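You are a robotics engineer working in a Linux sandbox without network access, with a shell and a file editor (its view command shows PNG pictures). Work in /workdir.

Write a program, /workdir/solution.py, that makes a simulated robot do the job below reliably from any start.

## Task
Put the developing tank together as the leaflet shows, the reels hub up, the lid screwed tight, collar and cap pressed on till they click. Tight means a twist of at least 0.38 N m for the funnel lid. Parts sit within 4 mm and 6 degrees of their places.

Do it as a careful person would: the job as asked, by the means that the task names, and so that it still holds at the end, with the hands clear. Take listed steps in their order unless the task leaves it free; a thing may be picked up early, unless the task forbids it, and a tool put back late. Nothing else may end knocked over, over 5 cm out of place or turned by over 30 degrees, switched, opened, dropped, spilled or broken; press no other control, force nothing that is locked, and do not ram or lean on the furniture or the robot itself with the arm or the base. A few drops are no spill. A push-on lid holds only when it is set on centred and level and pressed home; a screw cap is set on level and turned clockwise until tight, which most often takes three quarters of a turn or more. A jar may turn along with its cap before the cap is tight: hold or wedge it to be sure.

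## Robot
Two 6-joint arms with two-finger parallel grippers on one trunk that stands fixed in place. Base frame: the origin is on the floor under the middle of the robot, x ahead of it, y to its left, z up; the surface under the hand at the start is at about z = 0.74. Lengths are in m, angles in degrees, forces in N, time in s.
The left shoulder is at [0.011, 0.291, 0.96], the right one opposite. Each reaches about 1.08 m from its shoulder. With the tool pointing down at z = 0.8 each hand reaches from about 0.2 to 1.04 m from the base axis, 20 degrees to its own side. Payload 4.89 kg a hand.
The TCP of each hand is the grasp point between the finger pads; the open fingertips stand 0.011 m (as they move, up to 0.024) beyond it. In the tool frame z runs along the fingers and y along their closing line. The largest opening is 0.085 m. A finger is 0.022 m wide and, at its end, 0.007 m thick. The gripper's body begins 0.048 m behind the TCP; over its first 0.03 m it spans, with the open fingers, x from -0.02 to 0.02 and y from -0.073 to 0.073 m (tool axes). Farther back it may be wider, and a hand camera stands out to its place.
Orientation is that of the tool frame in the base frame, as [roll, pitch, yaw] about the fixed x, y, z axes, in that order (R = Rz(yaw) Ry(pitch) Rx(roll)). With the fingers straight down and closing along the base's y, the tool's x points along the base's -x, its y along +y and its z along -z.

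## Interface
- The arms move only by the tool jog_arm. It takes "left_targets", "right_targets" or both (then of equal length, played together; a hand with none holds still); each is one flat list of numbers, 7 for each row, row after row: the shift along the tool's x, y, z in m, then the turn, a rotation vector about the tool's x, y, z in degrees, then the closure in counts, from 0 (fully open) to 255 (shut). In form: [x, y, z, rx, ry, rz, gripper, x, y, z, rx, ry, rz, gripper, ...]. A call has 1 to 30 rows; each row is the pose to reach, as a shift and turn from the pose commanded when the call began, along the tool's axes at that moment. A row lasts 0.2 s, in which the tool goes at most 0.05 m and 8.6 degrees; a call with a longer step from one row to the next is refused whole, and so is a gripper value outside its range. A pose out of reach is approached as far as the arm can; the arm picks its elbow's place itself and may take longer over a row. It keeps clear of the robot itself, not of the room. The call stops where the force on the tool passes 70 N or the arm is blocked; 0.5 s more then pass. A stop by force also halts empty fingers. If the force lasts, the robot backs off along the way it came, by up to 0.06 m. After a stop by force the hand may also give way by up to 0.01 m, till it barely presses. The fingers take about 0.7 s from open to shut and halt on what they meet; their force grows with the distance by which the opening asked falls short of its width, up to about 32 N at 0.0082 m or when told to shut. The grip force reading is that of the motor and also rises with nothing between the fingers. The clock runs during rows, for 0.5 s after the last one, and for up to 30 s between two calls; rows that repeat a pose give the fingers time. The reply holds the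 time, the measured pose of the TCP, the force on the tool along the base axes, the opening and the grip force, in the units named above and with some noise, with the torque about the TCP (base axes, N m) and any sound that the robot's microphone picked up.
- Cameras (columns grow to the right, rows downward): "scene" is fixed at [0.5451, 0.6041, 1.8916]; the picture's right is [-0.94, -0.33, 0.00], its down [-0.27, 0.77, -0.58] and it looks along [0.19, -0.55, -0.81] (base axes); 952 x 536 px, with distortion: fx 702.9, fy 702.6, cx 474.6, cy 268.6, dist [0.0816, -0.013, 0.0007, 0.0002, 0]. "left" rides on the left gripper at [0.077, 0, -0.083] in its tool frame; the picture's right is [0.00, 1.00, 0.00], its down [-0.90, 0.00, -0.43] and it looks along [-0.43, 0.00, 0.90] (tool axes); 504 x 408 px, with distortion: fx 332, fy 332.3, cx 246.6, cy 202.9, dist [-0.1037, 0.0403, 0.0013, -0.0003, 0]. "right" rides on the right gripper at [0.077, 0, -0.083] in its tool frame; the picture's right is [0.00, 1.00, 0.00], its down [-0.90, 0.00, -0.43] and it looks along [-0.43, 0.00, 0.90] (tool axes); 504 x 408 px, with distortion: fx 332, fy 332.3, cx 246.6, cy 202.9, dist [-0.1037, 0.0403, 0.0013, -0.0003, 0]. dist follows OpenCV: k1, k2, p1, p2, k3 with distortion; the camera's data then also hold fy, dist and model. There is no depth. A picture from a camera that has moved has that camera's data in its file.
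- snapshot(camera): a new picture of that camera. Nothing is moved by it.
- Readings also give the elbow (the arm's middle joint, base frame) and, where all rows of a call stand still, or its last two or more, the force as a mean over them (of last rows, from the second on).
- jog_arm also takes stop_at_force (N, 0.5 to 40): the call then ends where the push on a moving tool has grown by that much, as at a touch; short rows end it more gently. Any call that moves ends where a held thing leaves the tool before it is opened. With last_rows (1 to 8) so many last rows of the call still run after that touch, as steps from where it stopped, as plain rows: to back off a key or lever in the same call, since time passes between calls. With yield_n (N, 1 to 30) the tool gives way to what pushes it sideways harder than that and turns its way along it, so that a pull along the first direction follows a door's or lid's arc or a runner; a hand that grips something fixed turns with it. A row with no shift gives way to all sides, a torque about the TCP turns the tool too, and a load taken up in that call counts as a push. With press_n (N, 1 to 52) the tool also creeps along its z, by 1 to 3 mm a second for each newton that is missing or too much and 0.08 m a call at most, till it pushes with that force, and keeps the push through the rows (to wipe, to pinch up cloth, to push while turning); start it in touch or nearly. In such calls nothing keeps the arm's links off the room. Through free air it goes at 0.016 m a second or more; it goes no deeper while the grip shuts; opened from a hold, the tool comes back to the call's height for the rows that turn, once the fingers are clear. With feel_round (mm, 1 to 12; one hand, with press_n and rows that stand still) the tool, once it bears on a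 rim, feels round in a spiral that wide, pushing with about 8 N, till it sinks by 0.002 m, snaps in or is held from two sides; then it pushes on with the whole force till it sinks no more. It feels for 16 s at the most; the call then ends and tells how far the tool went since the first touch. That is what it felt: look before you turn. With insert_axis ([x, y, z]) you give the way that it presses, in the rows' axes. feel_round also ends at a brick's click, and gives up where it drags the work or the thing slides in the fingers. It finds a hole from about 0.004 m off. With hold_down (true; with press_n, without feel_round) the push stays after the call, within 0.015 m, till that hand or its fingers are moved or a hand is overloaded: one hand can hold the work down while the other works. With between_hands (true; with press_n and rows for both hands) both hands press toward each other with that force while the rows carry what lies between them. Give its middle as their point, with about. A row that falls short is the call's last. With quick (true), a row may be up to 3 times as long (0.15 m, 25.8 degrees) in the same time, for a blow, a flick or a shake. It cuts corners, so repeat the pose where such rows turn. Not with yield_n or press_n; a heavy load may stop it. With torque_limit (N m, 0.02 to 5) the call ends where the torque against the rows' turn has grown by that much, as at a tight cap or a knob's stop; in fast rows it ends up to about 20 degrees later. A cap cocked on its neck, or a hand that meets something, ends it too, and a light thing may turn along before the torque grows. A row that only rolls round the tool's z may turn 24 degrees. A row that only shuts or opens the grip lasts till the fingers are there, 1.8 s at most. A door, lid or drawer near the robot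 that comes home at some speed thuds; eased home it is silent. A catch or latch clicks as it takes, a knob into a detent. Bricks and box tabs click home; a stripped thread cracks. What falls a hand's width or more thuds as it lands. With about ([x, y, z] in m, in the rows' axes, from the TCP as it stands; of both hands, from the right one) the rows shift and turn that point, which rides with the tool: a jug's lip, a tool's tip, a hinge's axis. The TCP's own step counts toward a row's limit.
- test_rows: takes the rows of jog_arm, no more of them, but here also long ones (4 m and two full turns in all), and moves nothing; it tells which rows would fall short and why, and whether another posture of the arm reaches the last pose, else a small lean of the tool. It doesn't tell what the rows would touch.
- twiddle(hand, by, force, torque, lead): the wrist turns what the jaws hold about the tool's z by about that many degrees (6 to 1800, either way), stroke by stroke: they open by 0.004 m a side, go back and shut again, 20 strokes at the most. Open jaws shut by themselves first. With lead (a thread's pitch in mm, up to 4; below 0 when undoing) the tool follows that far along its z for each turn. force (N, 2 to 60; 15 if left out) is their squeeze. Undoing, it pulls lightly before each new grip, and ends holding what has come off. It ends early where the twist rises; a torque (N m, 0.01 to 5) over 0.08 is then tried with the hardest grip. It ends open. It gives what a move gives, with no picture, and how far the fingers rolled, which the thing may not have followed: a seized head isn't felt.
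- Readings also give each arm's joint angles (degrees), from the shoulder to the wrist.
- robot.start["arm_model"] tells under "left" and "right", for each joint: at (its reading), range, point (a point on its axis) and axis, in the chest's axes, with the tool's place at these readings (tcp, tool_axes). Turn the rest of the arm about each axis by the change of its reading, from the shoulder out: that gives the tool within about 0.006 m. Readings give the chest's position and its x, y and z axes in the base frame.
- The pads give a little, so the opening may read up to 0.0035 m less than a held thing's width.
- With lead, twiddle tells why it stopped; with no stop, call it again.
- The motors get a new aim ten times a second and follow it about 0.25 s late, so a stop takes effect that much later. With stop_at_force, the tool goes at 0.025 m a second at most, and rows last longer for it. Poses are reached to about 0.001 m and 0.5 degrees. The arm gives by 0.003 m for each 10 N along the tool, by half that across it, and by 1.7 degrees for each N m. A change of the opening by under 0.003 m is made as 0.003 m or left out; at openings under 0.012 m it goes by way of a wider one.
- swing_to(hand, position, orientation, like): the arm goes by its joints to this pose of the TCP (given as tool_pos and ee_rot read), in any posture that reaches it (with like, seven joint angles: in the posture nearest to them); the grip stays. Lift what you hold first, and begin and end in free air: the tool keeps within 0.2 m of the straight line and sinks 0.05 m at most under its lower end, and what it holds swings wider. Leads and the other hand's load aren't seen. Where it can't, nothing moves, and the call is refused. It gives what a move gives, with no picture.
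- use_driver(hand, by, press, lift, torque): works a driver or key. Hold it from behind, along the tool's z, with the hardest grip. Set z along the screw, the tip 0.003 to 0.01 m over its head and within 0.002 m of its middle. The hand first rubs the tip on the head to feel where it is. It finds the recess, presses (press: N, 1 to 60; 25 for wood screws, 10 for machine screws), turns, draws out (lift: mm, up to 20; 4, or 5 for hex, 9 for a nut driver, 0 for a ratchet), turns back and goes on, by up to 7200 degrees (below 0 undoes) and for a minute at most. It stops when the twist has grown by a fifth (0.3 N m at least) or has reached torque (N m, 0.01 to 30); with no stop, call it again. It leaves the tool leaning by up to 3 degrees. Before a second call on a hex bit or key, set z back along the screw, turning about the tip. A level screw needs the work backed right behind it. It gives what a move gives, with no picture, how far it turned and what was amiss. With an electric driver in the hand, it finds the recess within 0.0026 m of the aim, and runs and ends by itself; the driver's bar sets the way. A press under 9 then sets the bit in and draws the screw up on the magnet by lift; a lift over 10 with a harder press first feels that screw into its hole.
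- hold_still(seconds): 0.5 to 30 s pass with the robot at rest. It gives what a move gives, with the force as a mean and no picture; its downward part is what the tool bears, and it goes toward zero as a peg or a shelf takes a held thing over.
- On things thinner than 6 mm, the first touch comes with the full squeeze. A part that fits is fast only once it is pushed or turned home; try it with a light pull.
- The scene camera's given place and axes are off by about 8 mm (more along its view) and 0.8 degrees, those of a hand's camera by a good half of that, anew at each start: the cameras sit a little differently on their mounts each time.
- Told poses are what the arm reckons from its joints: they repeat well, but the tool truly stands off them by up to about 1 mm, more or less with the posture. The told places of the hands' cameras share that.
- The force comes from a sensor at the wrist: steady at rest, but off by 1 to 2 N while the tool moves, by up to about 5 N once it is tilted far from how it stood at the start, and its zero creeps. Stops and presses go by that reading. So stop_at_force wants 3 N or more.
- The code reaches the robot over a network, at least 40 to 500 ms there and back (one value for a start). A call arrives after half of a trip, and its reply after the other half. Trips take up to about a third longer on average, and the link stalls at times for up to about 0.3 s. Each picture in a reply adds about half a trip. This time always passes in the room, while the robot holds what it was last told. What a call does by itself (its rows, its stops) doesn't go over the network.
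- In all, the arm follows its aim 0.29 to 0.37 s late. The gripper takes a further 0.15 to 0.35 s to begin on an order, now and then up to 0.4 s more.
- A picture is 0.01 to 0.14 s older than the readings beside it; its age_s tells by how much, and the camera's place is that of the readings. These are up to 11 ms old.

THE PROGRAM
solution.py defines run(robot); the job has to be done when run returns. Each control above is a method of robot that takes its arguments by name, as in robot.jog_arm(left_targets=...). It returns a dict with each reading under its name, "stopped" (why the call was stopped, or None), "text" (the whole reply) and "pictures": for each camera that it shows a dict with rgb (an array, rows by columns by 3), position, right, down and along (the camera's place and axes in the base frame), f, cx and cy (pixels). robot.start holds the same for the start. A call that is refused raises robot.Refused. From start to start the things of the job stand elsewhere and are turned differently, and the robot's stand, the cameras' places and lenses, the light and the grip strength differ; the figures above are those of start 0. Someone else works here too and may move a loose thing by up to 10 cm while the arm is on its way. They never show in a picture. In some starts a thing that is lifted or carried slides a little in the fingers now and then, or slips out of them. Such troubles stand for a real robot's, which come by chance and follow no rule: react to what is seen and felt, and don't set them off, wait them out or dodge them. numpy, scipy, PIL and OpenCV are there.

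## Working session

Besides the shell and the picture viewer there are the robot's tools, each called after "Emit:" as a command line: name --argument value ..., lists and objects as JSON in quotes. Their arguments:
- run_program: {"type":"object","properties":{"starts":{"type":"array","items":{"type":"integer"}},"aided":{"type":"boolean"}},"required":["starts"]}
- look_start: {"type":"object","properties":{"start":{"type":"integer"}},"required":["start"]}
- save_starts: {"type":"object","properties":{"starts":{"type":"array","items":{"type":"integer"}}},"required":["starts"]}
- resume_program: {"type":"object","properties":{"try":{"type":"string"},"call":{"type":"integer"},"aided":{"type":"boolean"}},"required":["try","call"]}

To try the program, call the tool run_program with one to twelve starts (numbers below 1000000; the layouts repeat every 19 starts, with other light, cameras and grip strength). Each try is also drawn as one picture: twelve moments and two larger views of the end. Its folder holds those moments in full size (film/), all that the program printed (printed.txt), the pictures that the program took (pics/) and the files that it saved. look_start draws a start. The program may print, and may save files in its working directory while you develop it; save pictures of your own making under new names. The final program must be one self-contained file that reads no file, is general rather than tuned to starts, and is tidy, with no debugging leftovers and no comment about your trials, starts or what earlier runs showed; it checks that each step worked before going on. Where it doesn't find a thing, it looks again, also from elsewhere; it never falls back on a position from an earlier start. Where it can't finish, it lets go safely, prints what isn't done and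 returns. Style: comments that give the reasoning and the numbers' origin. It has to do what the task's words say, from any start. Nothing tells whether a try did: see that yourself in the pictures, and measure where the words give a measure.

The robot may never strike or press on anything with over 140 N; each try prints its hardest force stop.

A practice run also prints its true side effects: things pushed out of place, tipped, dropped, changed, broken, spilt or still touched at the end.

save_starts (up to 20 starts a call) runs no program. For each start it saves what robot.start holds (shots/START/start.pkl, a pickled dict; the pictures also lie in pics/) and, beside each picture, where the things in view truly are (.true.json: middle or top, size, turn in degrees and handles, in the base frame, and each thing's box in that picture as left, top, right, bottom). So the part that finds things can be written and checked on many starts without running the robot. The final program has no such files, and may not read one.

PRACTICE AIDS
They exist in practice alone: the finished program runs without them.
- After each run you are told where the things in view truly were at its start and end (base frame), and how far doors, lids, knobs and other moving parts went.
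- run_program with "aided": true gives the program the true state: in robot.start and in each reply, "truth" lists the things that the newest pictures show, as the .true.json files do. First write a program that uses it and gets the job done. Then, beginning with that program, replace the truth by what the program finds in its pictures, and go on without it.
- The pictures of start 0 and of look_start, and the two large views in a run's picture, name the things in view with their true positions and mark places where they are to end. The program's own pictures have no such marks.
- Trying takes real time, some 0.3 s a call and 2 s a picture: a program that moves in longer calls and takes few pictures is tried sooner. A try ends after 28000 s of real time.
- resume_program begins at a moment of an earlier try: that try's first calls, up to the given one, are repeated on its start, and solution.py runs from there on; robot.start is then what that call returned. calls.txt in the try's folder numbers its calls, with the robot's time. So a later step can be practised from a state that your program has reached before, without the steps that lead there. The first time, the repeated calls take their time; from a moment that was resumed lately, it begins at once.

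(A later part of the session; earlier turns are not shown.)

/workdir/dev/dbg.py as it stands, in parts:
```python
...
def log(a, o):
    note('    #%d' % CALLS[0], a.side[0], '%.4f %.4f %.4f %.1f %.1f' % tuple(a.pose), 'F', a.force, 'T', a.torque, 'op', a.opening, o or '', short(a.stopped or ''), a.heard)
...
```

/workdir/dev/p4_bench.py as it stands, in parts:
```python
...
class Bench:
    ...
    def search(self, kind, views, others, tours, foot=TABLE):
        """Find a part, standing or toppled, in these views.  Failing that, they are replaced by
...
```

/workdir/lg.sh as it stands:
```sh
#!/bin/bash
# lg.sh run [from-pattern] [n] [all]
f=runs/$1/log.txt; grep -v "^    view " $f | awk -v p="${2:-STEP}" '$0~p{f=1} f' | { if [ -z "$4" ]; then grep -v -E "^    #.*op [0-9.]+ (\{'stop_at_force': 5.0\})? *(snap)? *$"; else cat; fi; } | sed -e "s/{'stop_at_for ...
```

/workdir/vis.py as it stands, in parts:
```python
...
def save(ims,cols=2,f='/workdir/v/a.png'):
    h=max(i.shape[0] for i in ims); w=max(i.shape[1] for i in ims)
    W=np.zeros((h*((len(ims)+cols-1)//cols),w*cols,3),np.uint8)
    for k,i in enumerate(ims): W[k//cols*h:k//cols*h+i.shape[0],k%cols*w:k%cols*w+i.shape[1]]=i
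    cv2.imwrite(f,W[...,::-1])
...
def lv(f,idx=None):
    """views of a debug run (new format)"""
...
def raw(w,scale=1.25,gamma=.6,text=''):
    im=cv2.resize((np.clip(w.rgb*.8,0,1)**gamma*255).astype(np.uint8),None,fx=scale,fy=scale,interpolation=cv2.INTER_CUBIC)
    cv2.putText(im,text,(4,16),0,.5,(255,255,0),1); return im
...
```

```bash
cd /workdir; for k in column reel collar lid rod cap; do grep -h "^inspect $k" runs/017_*/log.txt | sed -e 's/  */ /g' | cut -c8-140; done; grep -h "^tight" runs/017_*/log.txt | tr '\n' ' '; grep -h "^pressed" runs/017_*/log.txt | tr '\n' ';'; ./lg.sh 017_start8 "lowered lid" 14 all
```

```text
 column tank [0.72 0.7 0. ] 0.74 0.82 part [-1.21 -0.1 4. ] 1.0 1.0 full [-1.78 0.04 2.95] 1.0
 column tank [0.03 0.17 0. ] 0.76 0.88 part [ 0.14 -0.33 4. ] 1.0 1.0 full [-0.97 -0.16 1.59] 1.0
 column tank [ 0.79 -0.39 0. ] 0.8 0.98 part [-0.09 0.74 4. ] 1.0 1.0 full [-1.41 0.15 2.41] 1.0
 column tank [-0.16 0.77 0. ] 0.76 0.79 part [ 0.41 -0.39 4. ] 1.0 1.0 full [-1.45 -0.11 2.37] 1.0
 column tank [-0.03 0.01 0. ] 0.76 0.59 part [0.1 0.34 4. ] 1.0 1.0 full [-1.15 -0.68 2.66] 1.0
 column tank [ 0.02 -0.1 0. ] 0.76 0.62 part [-1.01 -0.64 4. ] 1.0 0.99 full [-0.25 -0.2 -0.7 ] 1.0
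 column tank [ 0.25 -0.42 0. ] 0.8 0.79 part [0.86 0.66 4. ] 1.0 0.99 full [-1.84 -0.21 4.13] 1.0
 column tank [-0.26 -0.16 0. ] 0.75 0.59 part [-0.79 -0.16 4. ] 1.0 1.0 full [-2.32 -0.46 2.32] 1.0
 column tank [ 0.04 -0.22 0. ] 0.8 0.73 part [-0.09 0.29 4. ] 1.0 1.0 full [-1.03 -0.13 1.24] 1.0
 reel tank [-0.22 0.66 0. ] 0.77 0.77 part [4.21 3.21 8. ] 0.64 0.44 full [ 4.34 3.67 -0.8 ] 0.44
 reel tank [-0.25 0.86 0. ] 0.76 0.73 part [-0.37 -1.33 62. ] 0.85 0.83 full [ 0.45 -0.11 -1.26] 0.84
 reel tank [-0.08 0.26 0. ] 0.79 0.61 part [-0.02 -0.48 8. ] 0.68 0.52 full [-0.03 -0.3 -1.88] 0.51
 reel tank [-0.32 0.96 0. ] 0.78 0.77 part [ 0.29 -1.38 62. ] 0.85 0.82 full [ 0.41 0.08 -1.69] 0.82
 reel tank [ 0.06 -0.5 0. ] 0.8 0.96 part [0.43 1. 8. ] 0.65 0.6 full [ 0.21 -0.02 -1.9 ] 0.58
 reel tank [ 0.13 -0.5 0. ] 0.8 1.0 part [ 0.65 1.19 62. ] 0.85 0.85 full [ 0.11 0.18 -0.76] 0.85
 reel tank [ 0.18 -0.27 0. ] 0.76 0.79 part [ 4.4 -4.29 8. ] 0.66 0.36 full [ 4.3 -3.94 0.3 ] 0.35
 reel tank [ 0.56 -0.71 0. ] 0.78 0.83 part [ 0.61 -1.06 62. ] 0.83 0.84 full [-0.01 -0.16 -1.09] 0.86
 reel tank [ 0.08 -0.11 0. ] 0.78 0.69 part [ 5.67 -0.9 8. ] 0.66 0.4 full [ 3.35 -1.68 4.41] 0.41
 reel tank [ 0.31 -0.16 0. ] 0.78 0.77 part [ 0.5 0.41 62. ] 0.87 0.79 full [ 1.13 0.3 -2.07] 0.8
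 reel tank [ 0.43 -0.54 0. ] 0.78 0.93 part [ 2.77 -5.46 8. ] 0.65 0.37 full [ 2.63 -4.09 1.96] 0.35
 reel tank [ 0.39 -0.73 0. ] 0.79 0.8 part [-1.57 -0.5 62. ] 0.84 0.85 full [-0.03 -0.12 -1.18] 0.83
 reel tank [0.62 0.53 0. ] 0.8 1.0 part [ 4.3 -3.29 8. ] 0.67 0.46 full [ 4.61 -4.13 -1.66] 0.48
 reel tank [ 0.02 -0.07 0. ] 0.8 0.91 part [ 0.81 0.51 62. ] 0.86 0.8 full [ 0.49 -0.02 -0.64] 0.8
 reel tank [-0.04 -0.09 0. ] 0.78 0.77 part [3.47 2.21 8. ] 0.61 0.46 full [2.6 3.15 3.08] 0.43
 reel tank [0.36 0.04 0. ] 0.78 0.74 part [-0.43 -1.6 62. ] 0.84 0.82 full [ 0.99 0.08 -1.88] 0.83
 reel tank [0.11 0.08 0. ] 0.8 0.89 part [ 0.25 -0.21 8. ] 0.68 0.49 full [-0.36 -0.55 -0.53] 0.51
 reel tank [-0.14 -0.58 0. ] 0.8 0.86 part [ 0.62 0.81 62. ] 0.85 0.84 full [ 0.28 0.12 -0.85] 0.86
 collar tank [-0.1 0.16 0. ] 0.75 0.73 part [ 0.48 -0.8 116. ] 0.81 0.72 full [-0.25 0.16 2.76] 0.72
 collar tank [0.5 0.22 0. ] 0.78 0.81 part [ 1.34 -1.13 116. ] 0.8 0.79 full [-0.64 0.21 2.4 ] 0.82
 collar tank [0.33 0.38 0. ] 0.78 0.85 part [ 1.62 0.54 116. ] 0.8 0.65 full [ 0.71 -1.26 3.4 ] 0.78
 collar tank [0.39 0.36 0. ] 0.76 0.71 part [ 1.63 -0.12 116. ] 0.74 0.67 full [-0.52 0.84 2.5 ] 0.71
 collar tank [0.19 0.38 0. ] 0.77 0.74 part [ 0.95 0.71 116. ] 0.8 0.8 full [-0.09 -0.75 2.16] 0.8
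 collar tank [-0.22 -0.27 0. ] 0.76 0.75 part [ 0.56 -1.56 116. ] 0.74 0.53 full [2. 0.58 3.66] 0.7
 collar tank [ 0.49 -0.47 0. ] 0.78 0.98 part [ 0.97 1.14 116. ] 0.8 0.58 full [-0.4 -0.14 3.32] 0.81
 collar tank [ 0.4 -0.58 0. ] 0.77 0.89 part [ -0.13 -1.59 116. ] 0.81 0.83 full [-0.8 0.43 2.56] 0.83
 collar tank [0.14 0.28 0. ] 0.79 0.85 part [ 1.28 0.03 116. ] 0.79 0.83 full [-0.85 -0.8 2.75] 0.87
 lid tank [2.94 1.15 0. ] 1.0 0.94 part [0. 0. 0.] 1.0 0.94 full [ 2.92 0.92 -0.54] 0.97
 lid tank [ 4.06 -0.33 0. ] 1.0 0.89 part [0. 0. 0.] 1.0 0.89 full [ 4.02 -0.72 -1.04] 0.89
 lid tank [ 5.93 -10.36 0. ] 0.95 0.45 part [0. 0. 0.] 0.95 0.45 full [ 5.99 -10.79 -0.41] 0.66
 lid tank [3.07 1.02 0. ] 1.0 0.97 part [0. 0. 0.] 1.0 0.97 full [ 3.07 1.01 -0.01] 0.97
 lid tank [1.91 0.66 0. ] 1.0 0.08 part [0. 0. 0.] 1.0 0.08 full [ 3.23 -0.87 -2.38] 0.09
 lid tank [ 1.58 -0.59 0. ] 0.99 0.86 part [0. 0. 0.] 0.99 0.86 full [ 1.72 -1.02 -1.2 ] 0.95
 lid tank [3.88 0.78 0. ] 1.0 0.93 part [0. 0. 0.] 1.0 0.93 full [3.91 1.06 0.66] 0.96
 lid tank [1.57 1.66 0. ] 1.0 0.89 part [0. 0. 0.] 1.0 0.89 full [ 1.69 1.13 -1.27] 0.96
 lid tank [2.49 1.09 0. ] 1.0 0.97 part [0. 0. 0.] 1.0 0.97 full [2.48 1.46 0.88] 0.95
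 rod tank [ 0.19 -0.2 0. ] 0.8 0.96 part [ 3.73 -1.72 -27. ] 0.54 0.19 full [ 4.67 -1.53 1.17] 0.2
 rod tank [0.12 0.51 0. ] 0.86 0.92 part [ 0.06 4.17 -27. ] 0.57 0.18 full [-5.25 2.68 8.59] 0.19
 rod tank [0.34 0.18 0. ] 0.83 0.95 part [ 2.14 -5.38 -27. ] 0.57 0.19 full [ 1.08 -4.97 2.41] 0.19
 rod tank [ 0.17 -0.03 0. ] 0.79 1.0 part [ -2.76 -6.62 -27. ] 0.51 0.14 full [-22.54 -0.86 54.47] 0.23
 rod tank [-0.32 -0.64 0. ] 0.81 0.87 part [ -1.94 6.22 -27. ] 0.55 0.36 full [-4.28 3.61 6. ] 0.48
 rod tank [-0.44 0.43 0. ] 0.81 0.75 part [ -0.58 -6.11 -27. ] 0.55 0.22 full [-4.9 -4.62 1.48] 0.26
 rod tank [-0.25 -0.86 0. ] 0.83 0.97 part [ -1.85 -1.54 -27. ] 0.53 0.2 full [ 0.95 -3.63 -5.77] 0.12
 rod tank [-1.29 0.29 0. ] 0.82 0.75 part [ -1.01 -1.88 -27. ] 0.53 0.16 full [-0.33 -2.35 -2.92] 0.15
 rod tank [0.07 0.06 0. ] 0.81 0.98 part [ -2.11 -2.05 -27. ] 0.57 0.19 full [-0.74 -5.49 -7.84] 0.16
 cap tank [0.29 0.08 0. ] 0.45 0.88 part [-0.23 -0.05 32. ] 0.83 0.4 full [ 0.39 -0.36 -0.52] 0.41
 cap tank [-0.08 0.36 0. ] 0.44 0.97 part [ 0.31 0.44 32. ] 0.88 0.48 full [ 0.02 0.57 -0.13] 0.49
 cap tank [-0.05 0.27 0. ] 0.44 0.97 part [ 0.45 -0.01 32. ] 0.85 0.49 full [0.33 0.03 0.38] 0.48
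 cap tank [ 0.15 -0.26 0. ] 0.44 1.0 part [ 0.14 -0.28 32. ] 0.87 0.44 full [ 0.89 -0.24 -0.44] 0.42
 cap tank [ 0.33 -0.25 0. ] 0.44 0.68 part [-0.47 0.01 32. ] 0.83 0.47 full [ 1.05 0.07 -1.42] 0.5
 cap tank [ 0.79 -0.24 0. ] 0.45 0.69 part [-0.51 0.16 32. ] 0.83 0.41 full [ 0.88 0.41 -1.58] 0.36
 cap tank [-0.44 -0.07 0. ] 0.45 0.84 part [ 0.3 0.67 32. ] 0.88 0.65 full [-0.29 -0.19 1.03] 0.71
 cap tank [ 0.53 -0. 0. ] 0.44 0.94 part [-0.06 -0.21 32. ] 0.84 0.64 full [ 0.6 -0.24 -0.32] 0.64
 cap tank [-0.13 -1.04 0. ] 0.44 0.92 part [ 0.55 0.32 32. ] 0.83 0.51 full [-0.34 -0.56 0.72] 0.51
tight 0.52 tight 0.5399999999999999 tight 0.5800000000000001 tight 0.52 tight 0.55 tight 0.54 tight 0.52 tight 0.5 tight 0.51 pressed collar -0.003 snap;pressed cap -0.0026 snap;pressed collar -0.0048 snap;pressed cap -0.0033 snap;pressed collar -0.0027 snap;pressed cap -0.0047 snap;pressed collar -0.0029 snap;pressed cap -0.0024 snap;pressed collar -0.0058 snap;pressed cap -0.0039 snap;pressed collar -0.0026 snap;pressed cap -0.0033 snap;pressed collar -0.0038 snap;pressed cap -0.0042 snap;pressed collar -0.0057 snap;pressed cap -0.0037 snap;pressed collar -0.0018 snap;pressed cap -0.0037 snap;lowered lid 0.0003 0.005 [ 0.5 -1. 1. ]
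 #97 r 0.8710 -0.1218 0.7819 30.0 10.0 F [ 0.2 -1. 0.7] T [0.14 0.04 0.02] op 0.0752 
 #98 r 0.8621 -0.1267 0.8413 29.9 10.1 F [ 0.4 -0.5 -0.3] T [0.08 0.05 0.01] op 0.0752 
 #99 r 0.8725 -0.1203 0.8406 30.0 -0.3 F [ 0. -0.4 0.6] T [ 0.05 -0.01 -0.01] op 0.0752 
 MOVED lid [0.873, -0.12, 0.762] tilt 0 from [0.872, -0.12, 0.787]
spot lid [ 0.2 -0.1 0. ] 1.0 0.97 ERR [-0.26 -0.19 0.85] tilt 0
 #101 r 0.8726 -0.1201 0.7804 30.0 -0.3 F [ 0.2 -0.2 0.5] T [ 0.03 0.01 -0.01] op 0.0752 saf5.0 
 #102 r 0.8726 -0.1202 0.7808 30.0 -0.2 F [-0.2 -0.2 0.3] T [ 0.08 -0.07 -0.03] op 0.0474 
gripped lid 0.0474 [-0.27 0.62 0. ] 0.76 0.86 ERR [0.4 0.54 0.85] tilt 0
bias [-0.05 -0. 0.14] [ 0.07 -0. 0. ]
 #104 r 0.8725 -0.1202 0.8000 30.0 -0.3 F [ 0.5 -0.4 -1. ] T [ 0.05 0.06 -0.03] op 0.0474 
 #105 r 0.6715 0.0305 0.9693 178.9 -0.1 F [ 0.3 -0.7 -0.8] T [ 0.1 0.04 -0.02] op 0.0474 
load lid 0.0474 [ 0.06 0. -0.04] tilt -0.1 0.75 0.87 was ERR [ 0.25 -1.24 1.35] tilt 0
 now ERR [ 0.28 -1.24 1.39] tilt 0
```

```bash
cd /workdir; cat > vi.py <<'E'
import re,glob,sys
def views_for(pattern,runs):
    out=[]
    for d in sorted(glob.glob(f'/workdir/runs/{runs}')):
        last=None
        for l in open(d+'/log.txt'):
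            if l.startswith('    view'): last=int(l.split()[1])
            elif re.search(pattern,l): out.append((d.split('/')[-1],last,l.strip()))
    return out
E
python3 - <<'E'
from vis import *
from vi import *
ims=[]
for pat,n in (('^inspect rod',3),('^inspect cap',3),('^inspect reel.* 8\. ',3)):
    for run,i,l in views_for(pat,'017_*')[3:3+n]:
        w=lv(run,[i])[i]; ims.append(raw(w,2,text=run)[130:620,250:760])
for run,i,l in views_for('^gripped rod','017_start2')[1:4]:
    w=lv(run,[i])[i]; ims.append(raw(w,2,text=run)[230:720,250:760])
save(ims,cols=4)
E
grep -h "^load" runs/017_*/log.txt | awk '{gsub(/[\[\]]/," "); if ($6>2.5 || $6<-2.5 || $8>2 || $8<-2) print}' | cut -c1-140; grep -c . /dev/null; for s in 0 1 2 3 4 5 6 7 8 16; do echo -n "$s: "; grep "^load" runs/017_start$s/log.txt | awk '{gsub(/[\[\]]/," "); if ($6>3) n++} END{print n+0, NR}'; done
```

```text
load tank 0.0048  -2.24  0.02  6.66  tilt 0.9 0.35 0.67 was ERR  -1.41  0.05  6.09  tilt 0
load collar 0.0377   1.05 -0.   -0.35  tilt -3.7 0.76 0.9 was ERR  -0.22  0.02  0.67  tilt 1
load lid 0.0473  0.12 0.01 3.15  tilt -0.2 0.75 0.85 was ERR  -0.2  -0.12  4.05  tilt 0
0
0: 0 1
1: 0 11
2: 1 14
3: 0 10
4: 0 14
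5: 0 9
6: 1 9
7: 0 8
8: 0 8
16: 0 9<stdin>:4: SyntaxWarning: invalid escape sequence '\.'
```

View /workdir/v/a.png

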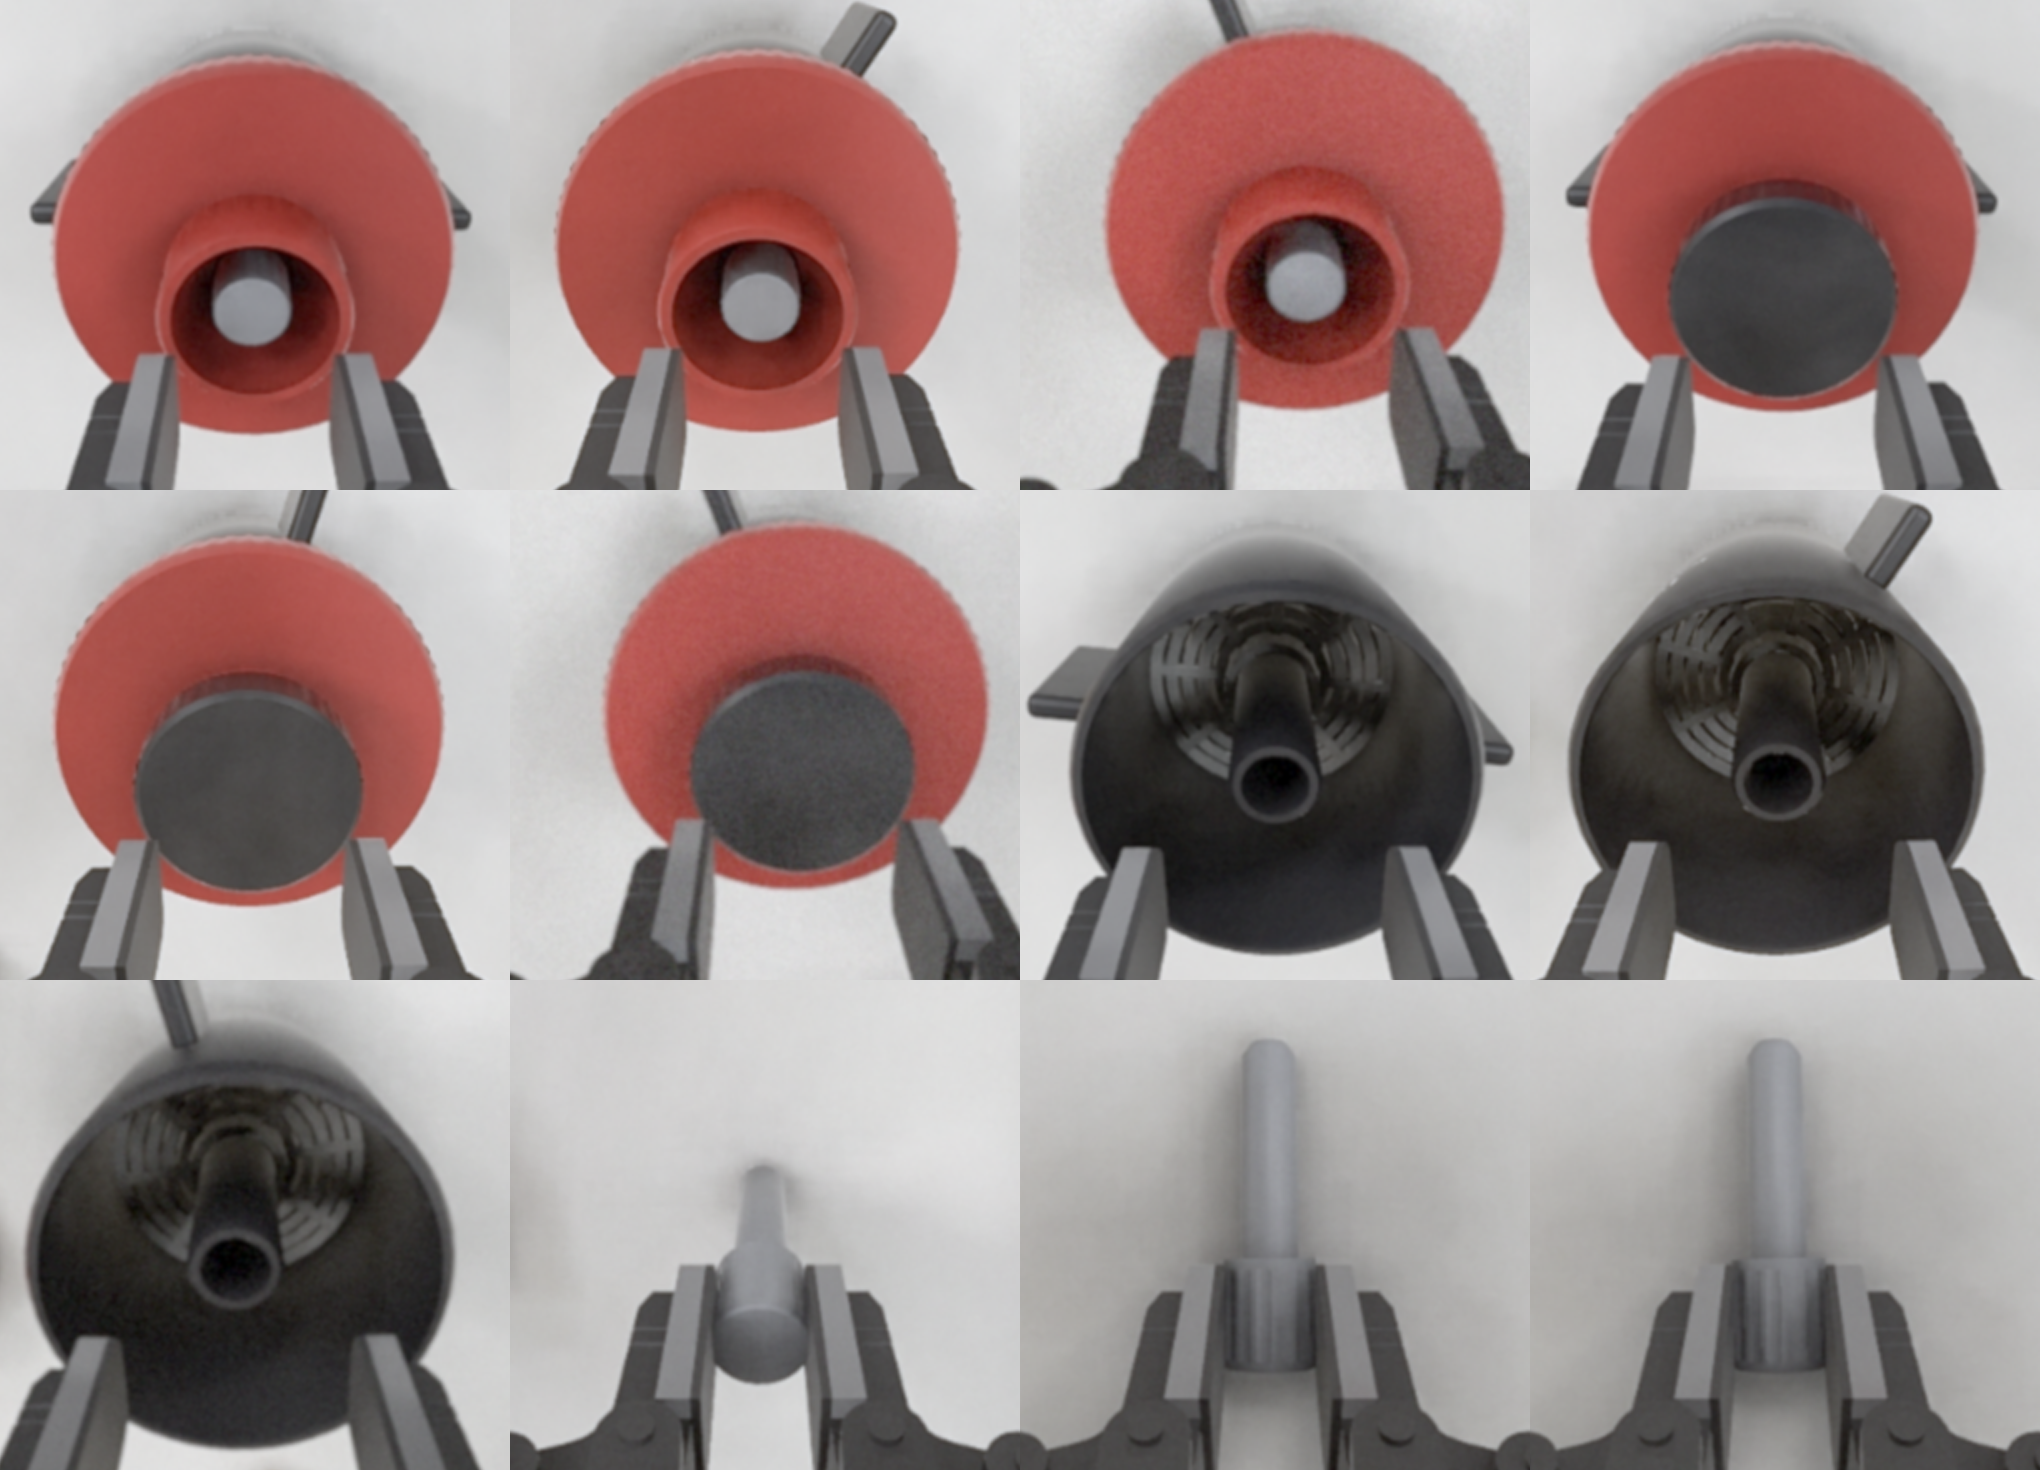

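```bash
cd /workdir && wc -l dev/*.py && cat dev/p1_arm.py
```

```text
   37 dev/dbg.py
   16 dev/e10.py
   28 dev/e11.py
   14 dev/e12.py
   18 dev/e13.py
   23 dev/e2.py
   32 dev/e3.py
   35 dev/e4.py
   25 dev/e5.py
    8 dev/e6.py
   19 dev/e7.py
   14 dev/e8.py
   35 dev/e9.py
   56 dev/lib0.py
  183 dev/p1_arm.py
  278 dev/p2_see.py
  137 dev/p2b_find.py
  156 dev/p3_plan.py
  314 dev/p4_bench.py
  222 dev/p5_job.py
 1650 total
import cv2
import numpy as np
from scipy.optimize import least_squares
from scipy.spatial.transform import Rotation

TABLE = 0.74
UP = np.array([0.0, 0.0, 1.0])
FULL_OPEN = 0.0853


class Setback(Exception):
    """Something went wrong that another attempt may mend."""


class GiveUp(Exception):
    """The job can't be finished."""


def unit(v):
    return v / np.maximum(np.linalg.norm(v, axis=-1, keepdims=True), 1e-12)


def turn(rotvec):
    return Rotation.from_rotvec(rotvec).as_matrix()


def tool_axes(yaw, pitch):
    """Tool frame with a level closing line.  At yaw 0, pitch 0 the fingers point down and the
    camera looks ahead; a positive pitch swings the fingers towards where the camera looks."""
    cy, sy = np.cos(np.radians(yaw)), np.sin(np.radians(yaw))
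    cp, sp = np.cos(np.radians(pitch)), np.sin(np.radians(pitch))
    return np.array([[-cy * cp, -sy, cy * sp], [-sy * cp, cy, sy * sp], [-sp, 0.0, -cp]])


def upright_pitch(axis):
    """The tool's pitch at which an axis, given in the tool's frame, points straight up."""
    return np.degrees(np.arctan2(-axis[0], -axis[2]))


def pose(p, yaw, pitch=0.0):
    return np.array([p[0], p[1], p[2], yaw, pitch], float)


def between(a, b, step=0.04, degrees=7.5):
    """Poses from just after a to b, at most step metres and so many degrees apart."""
    d = b - a
    count = int(np.ceil(max(np.linalg.norm(d[:3]) / step, np.hypot(d[3], d[4]) / degrees) - 1e-6))
    return [a + d * i / count for i in range(1, count + 1)]


def counts(opening):
    return int(np.clip(round(255 * (1 - opening / FULL_OPEN)), 0, 255))


def tip_length(opening):
    """How far the fingertips stand beyond the TCP: they swing on 57 mm links, from 11 mm when
    open to 24 mm when shut."""
    return 0.0113 + 0.057 * (np.cos(np.arcsin(opening / 0.114 - 0.087)) - 0.75)


class Arm:
    """One arm: its readings, its reach and its moves."""

    def __init__(self, robot, side):
        self.robot, self.side = robot, side
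        self.sign = 1.0 if side == "left" else -1.0
        model = robot.start["arm_model"][side]
        point = np.array(model["point"]) + robot.start["chest position"]
        across = np.array(model["axis"][1])
        self.base = point[0]
        flat = point - np.outer((point - self.base) @ across, across)
        self.upper, self.fore = np.linalg.norm(flat[3] - flat[1]), np.linalg.norm(flat[4] - flat[3])
        self.offset = abs((point[5] - self.base) @ across)
        tcp = np.array(model["tcp"]) + robot.start["chest position"]
        self.hand = (tcp - point[5]) @ model["tool_axes"][2]
        self.wrist = np.linalg.norm(np.cross(tcp - point[5], model["tool_axes"][2]))
        self.closure = 0
        self.heard = ""
        self.take(robot.start)
        self.aim, self.plan = (self.p, self.R), self.pose
        # The camera is rigid on the hand; mount is the correction that calibration finds for it.
        camera = robot.start["pictures"][side]
        axes = np.column_stack([camera[k] for k in ("right", "down", "along")])
        self.camera_at = self.R.T @ (camera["position"] - self.p)
        self.camera_axes = Rotation.from_matrix(self.R.T @ axes).as_matrix()
        self.mount = np.zeros(6)
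        self.load = None        # the part in the fingers, in the tool's axes
        self.hold = None        # the grip that it is held by
        self.bias = None        # what a fit of the load in a picture is off by
        self.rest = None        # upward force and twist with nothing touched

    def take(self, reply):
        """Keep this arm's readings of a reply."""
        side = self.side
        self.p = np.array(reply[side + "_tool_pos"])
        self.R = Rotation.from_euler("xyz", reply[side + "_ee_rot"], degrees=True).as_matrix()
        self.force = np.array(reply[side + "_ft_force"])
        self.torque = np.array(reply[side + "_torque"])
        self.opening = reply[side + "_opening"]
        self.stopped = reply["stopped"]
        self.heard += str(reply.get("heard", ""))
        # The yaw is kept unwrapped, on the same side of the wrist's end stops as the last joint.
        yaw = np.degrees(np.arctan2(-self.R[0, 1], self.R[1, 1]))
        joints = reply[side + "_joint angles"]
        about = self.sign * (joints[6] - joints[0])
        yaw += 360 * np.round((about - yaw) / 360)
        self.pose = pose(self.p, yaw, np.degrees(np.arctan2(-self.R[2, 0], -self.R[2, 2])))

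    def links(self, q):
        """Where the arm's joints lie at a pose: (elbow, forearm's end, wrist 1, wrist 2), the
        share of the arm's full stretch that it takes, and the last joint's angle."""
        R = tool_axes(q[3], q[4])
        wrist2 = q[:3] - self.hand * R[:, 2]
        d = wrist2 - self.base
        plane = np.arctan2(d[1], d[0]) + self.sign * np.arcsin(self.offset / np.hypot(d[0], d[1]))
        out = np.array([np.cos(plane), np.sin(plane), 0.0])
        across = np.array([-out[1], out[0], 0.0])
        fifth = unit(np.cross(R[:, 2], across))
        wrist1 = wrist2 - self.wrist * fifth
        end = wrist1 + self.sign * self.offset * across
        span = np.linalg.norm(end - self.base)
        along = (end - self.base) / span
        a = (span ** 2 + self.upper ** 2 - self.fore ** 2) / (2 * span)
        elbow = self.base + a * along + np.sqrt(max(self.upper ** 2 - a * a, 0)) * np.cross(along, across)
        roll = np.degrees(np.arctan2(-fifth @ R[:, 1], -fifth @ R[:, 0]))
        roll += 360 * np.round((q[3] - np.degrees(plane) - roll) / 360)
        return np.array([elbow, end, wrist1, wrist2]), span / (self.upper + self.fore), roll

    def reaches(self, q):
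        """At 99.2 % of the full stretch the elbow is still bent by 14 degrees; the last joint
        ends at 175 degrees."""
        _, stretch, roll = self.links(q)
        return stretch <= 0.992 and abs(roll) <= 170

    def jog(self, rows, **options):
        """Run rows of (place, axes); False if the move was stopped.  The robot counts rows from
        the pose last commanded, which it doesn't tell.  So that pose is tracked: after a plain
        move it is the last row, drawn a little towards the reading, and else the reading."""
        p, R = self.aim
        flat = [float(v) for row_p, row_R in rows
                for v in (*R.T @ (row_p - p), *Rotation.from_matrix(R.T @ row_R).as_rotvec(degrees=True), self.closure)]
        self.take(self.robot.jog_arm(**{self.side + "_targets": flat}, **options))
        p, R = rows[-1]
        shift, twist = self.p - p, Rotation.from_matrix(R.T @ self.R).as_rotvec()
        plain = not self.stopped and "press_n" not in options
        share = 0.3 if plain and np.linalg.norm(shift) < 0.0015 and np.linalg.norm(twist) < 0.015 else 1.0
        self.aim = p + share * shift, R @ turn(share * twist)
        self.plan = self.plan if plain else self.pose
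        log(self, options)
        if self.dropped():
            raise Setback("the " + self.load.kind + " slipped out of the fingers")
        return not self.stopped

    def dropped(self):
        return self.load is not None and self.opening < self.hold.width / 2

    def follow(self, path, step=0.04, **options):
        """Go through these poses; False if the move was stopped."""
        corners, self.plan = [self.pose, *path], path[-1]
        rows = [(q[:3], tool_axes(q[3], q[4])) for a, b in zip(corners, path) for q in between(a, b, step) or [b]]
        return all(self.jog(rows[i:i + 30], **options) for i in range(0, len(rows), 30))

    def grip(self, opening):
        """Set the fingers' opening; 0 shuts them with the full force."""
        self.closure = counts(opening)
        self.jog([self.aim])

    def rise(self, by):
        self.follow([self.plan + [0, 0, by, 0, 0]])

    def back_off(self, by):
        self.follow([self.plan - np.r_[by * self.R[:, 2], 0, 0]])

    def held(self):
        """The load as it lies in the base frame."""
        return self.load.moved(self.p, self.R)

    def own(self, part):
        """A part as it lies in the tool's frame."""
        return part.moved(-self.R.T @ self.p, self.R.T)

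    def picture(self):
        return self.robot.snapshot(camera=self.side)["pictures"][self.side]
```

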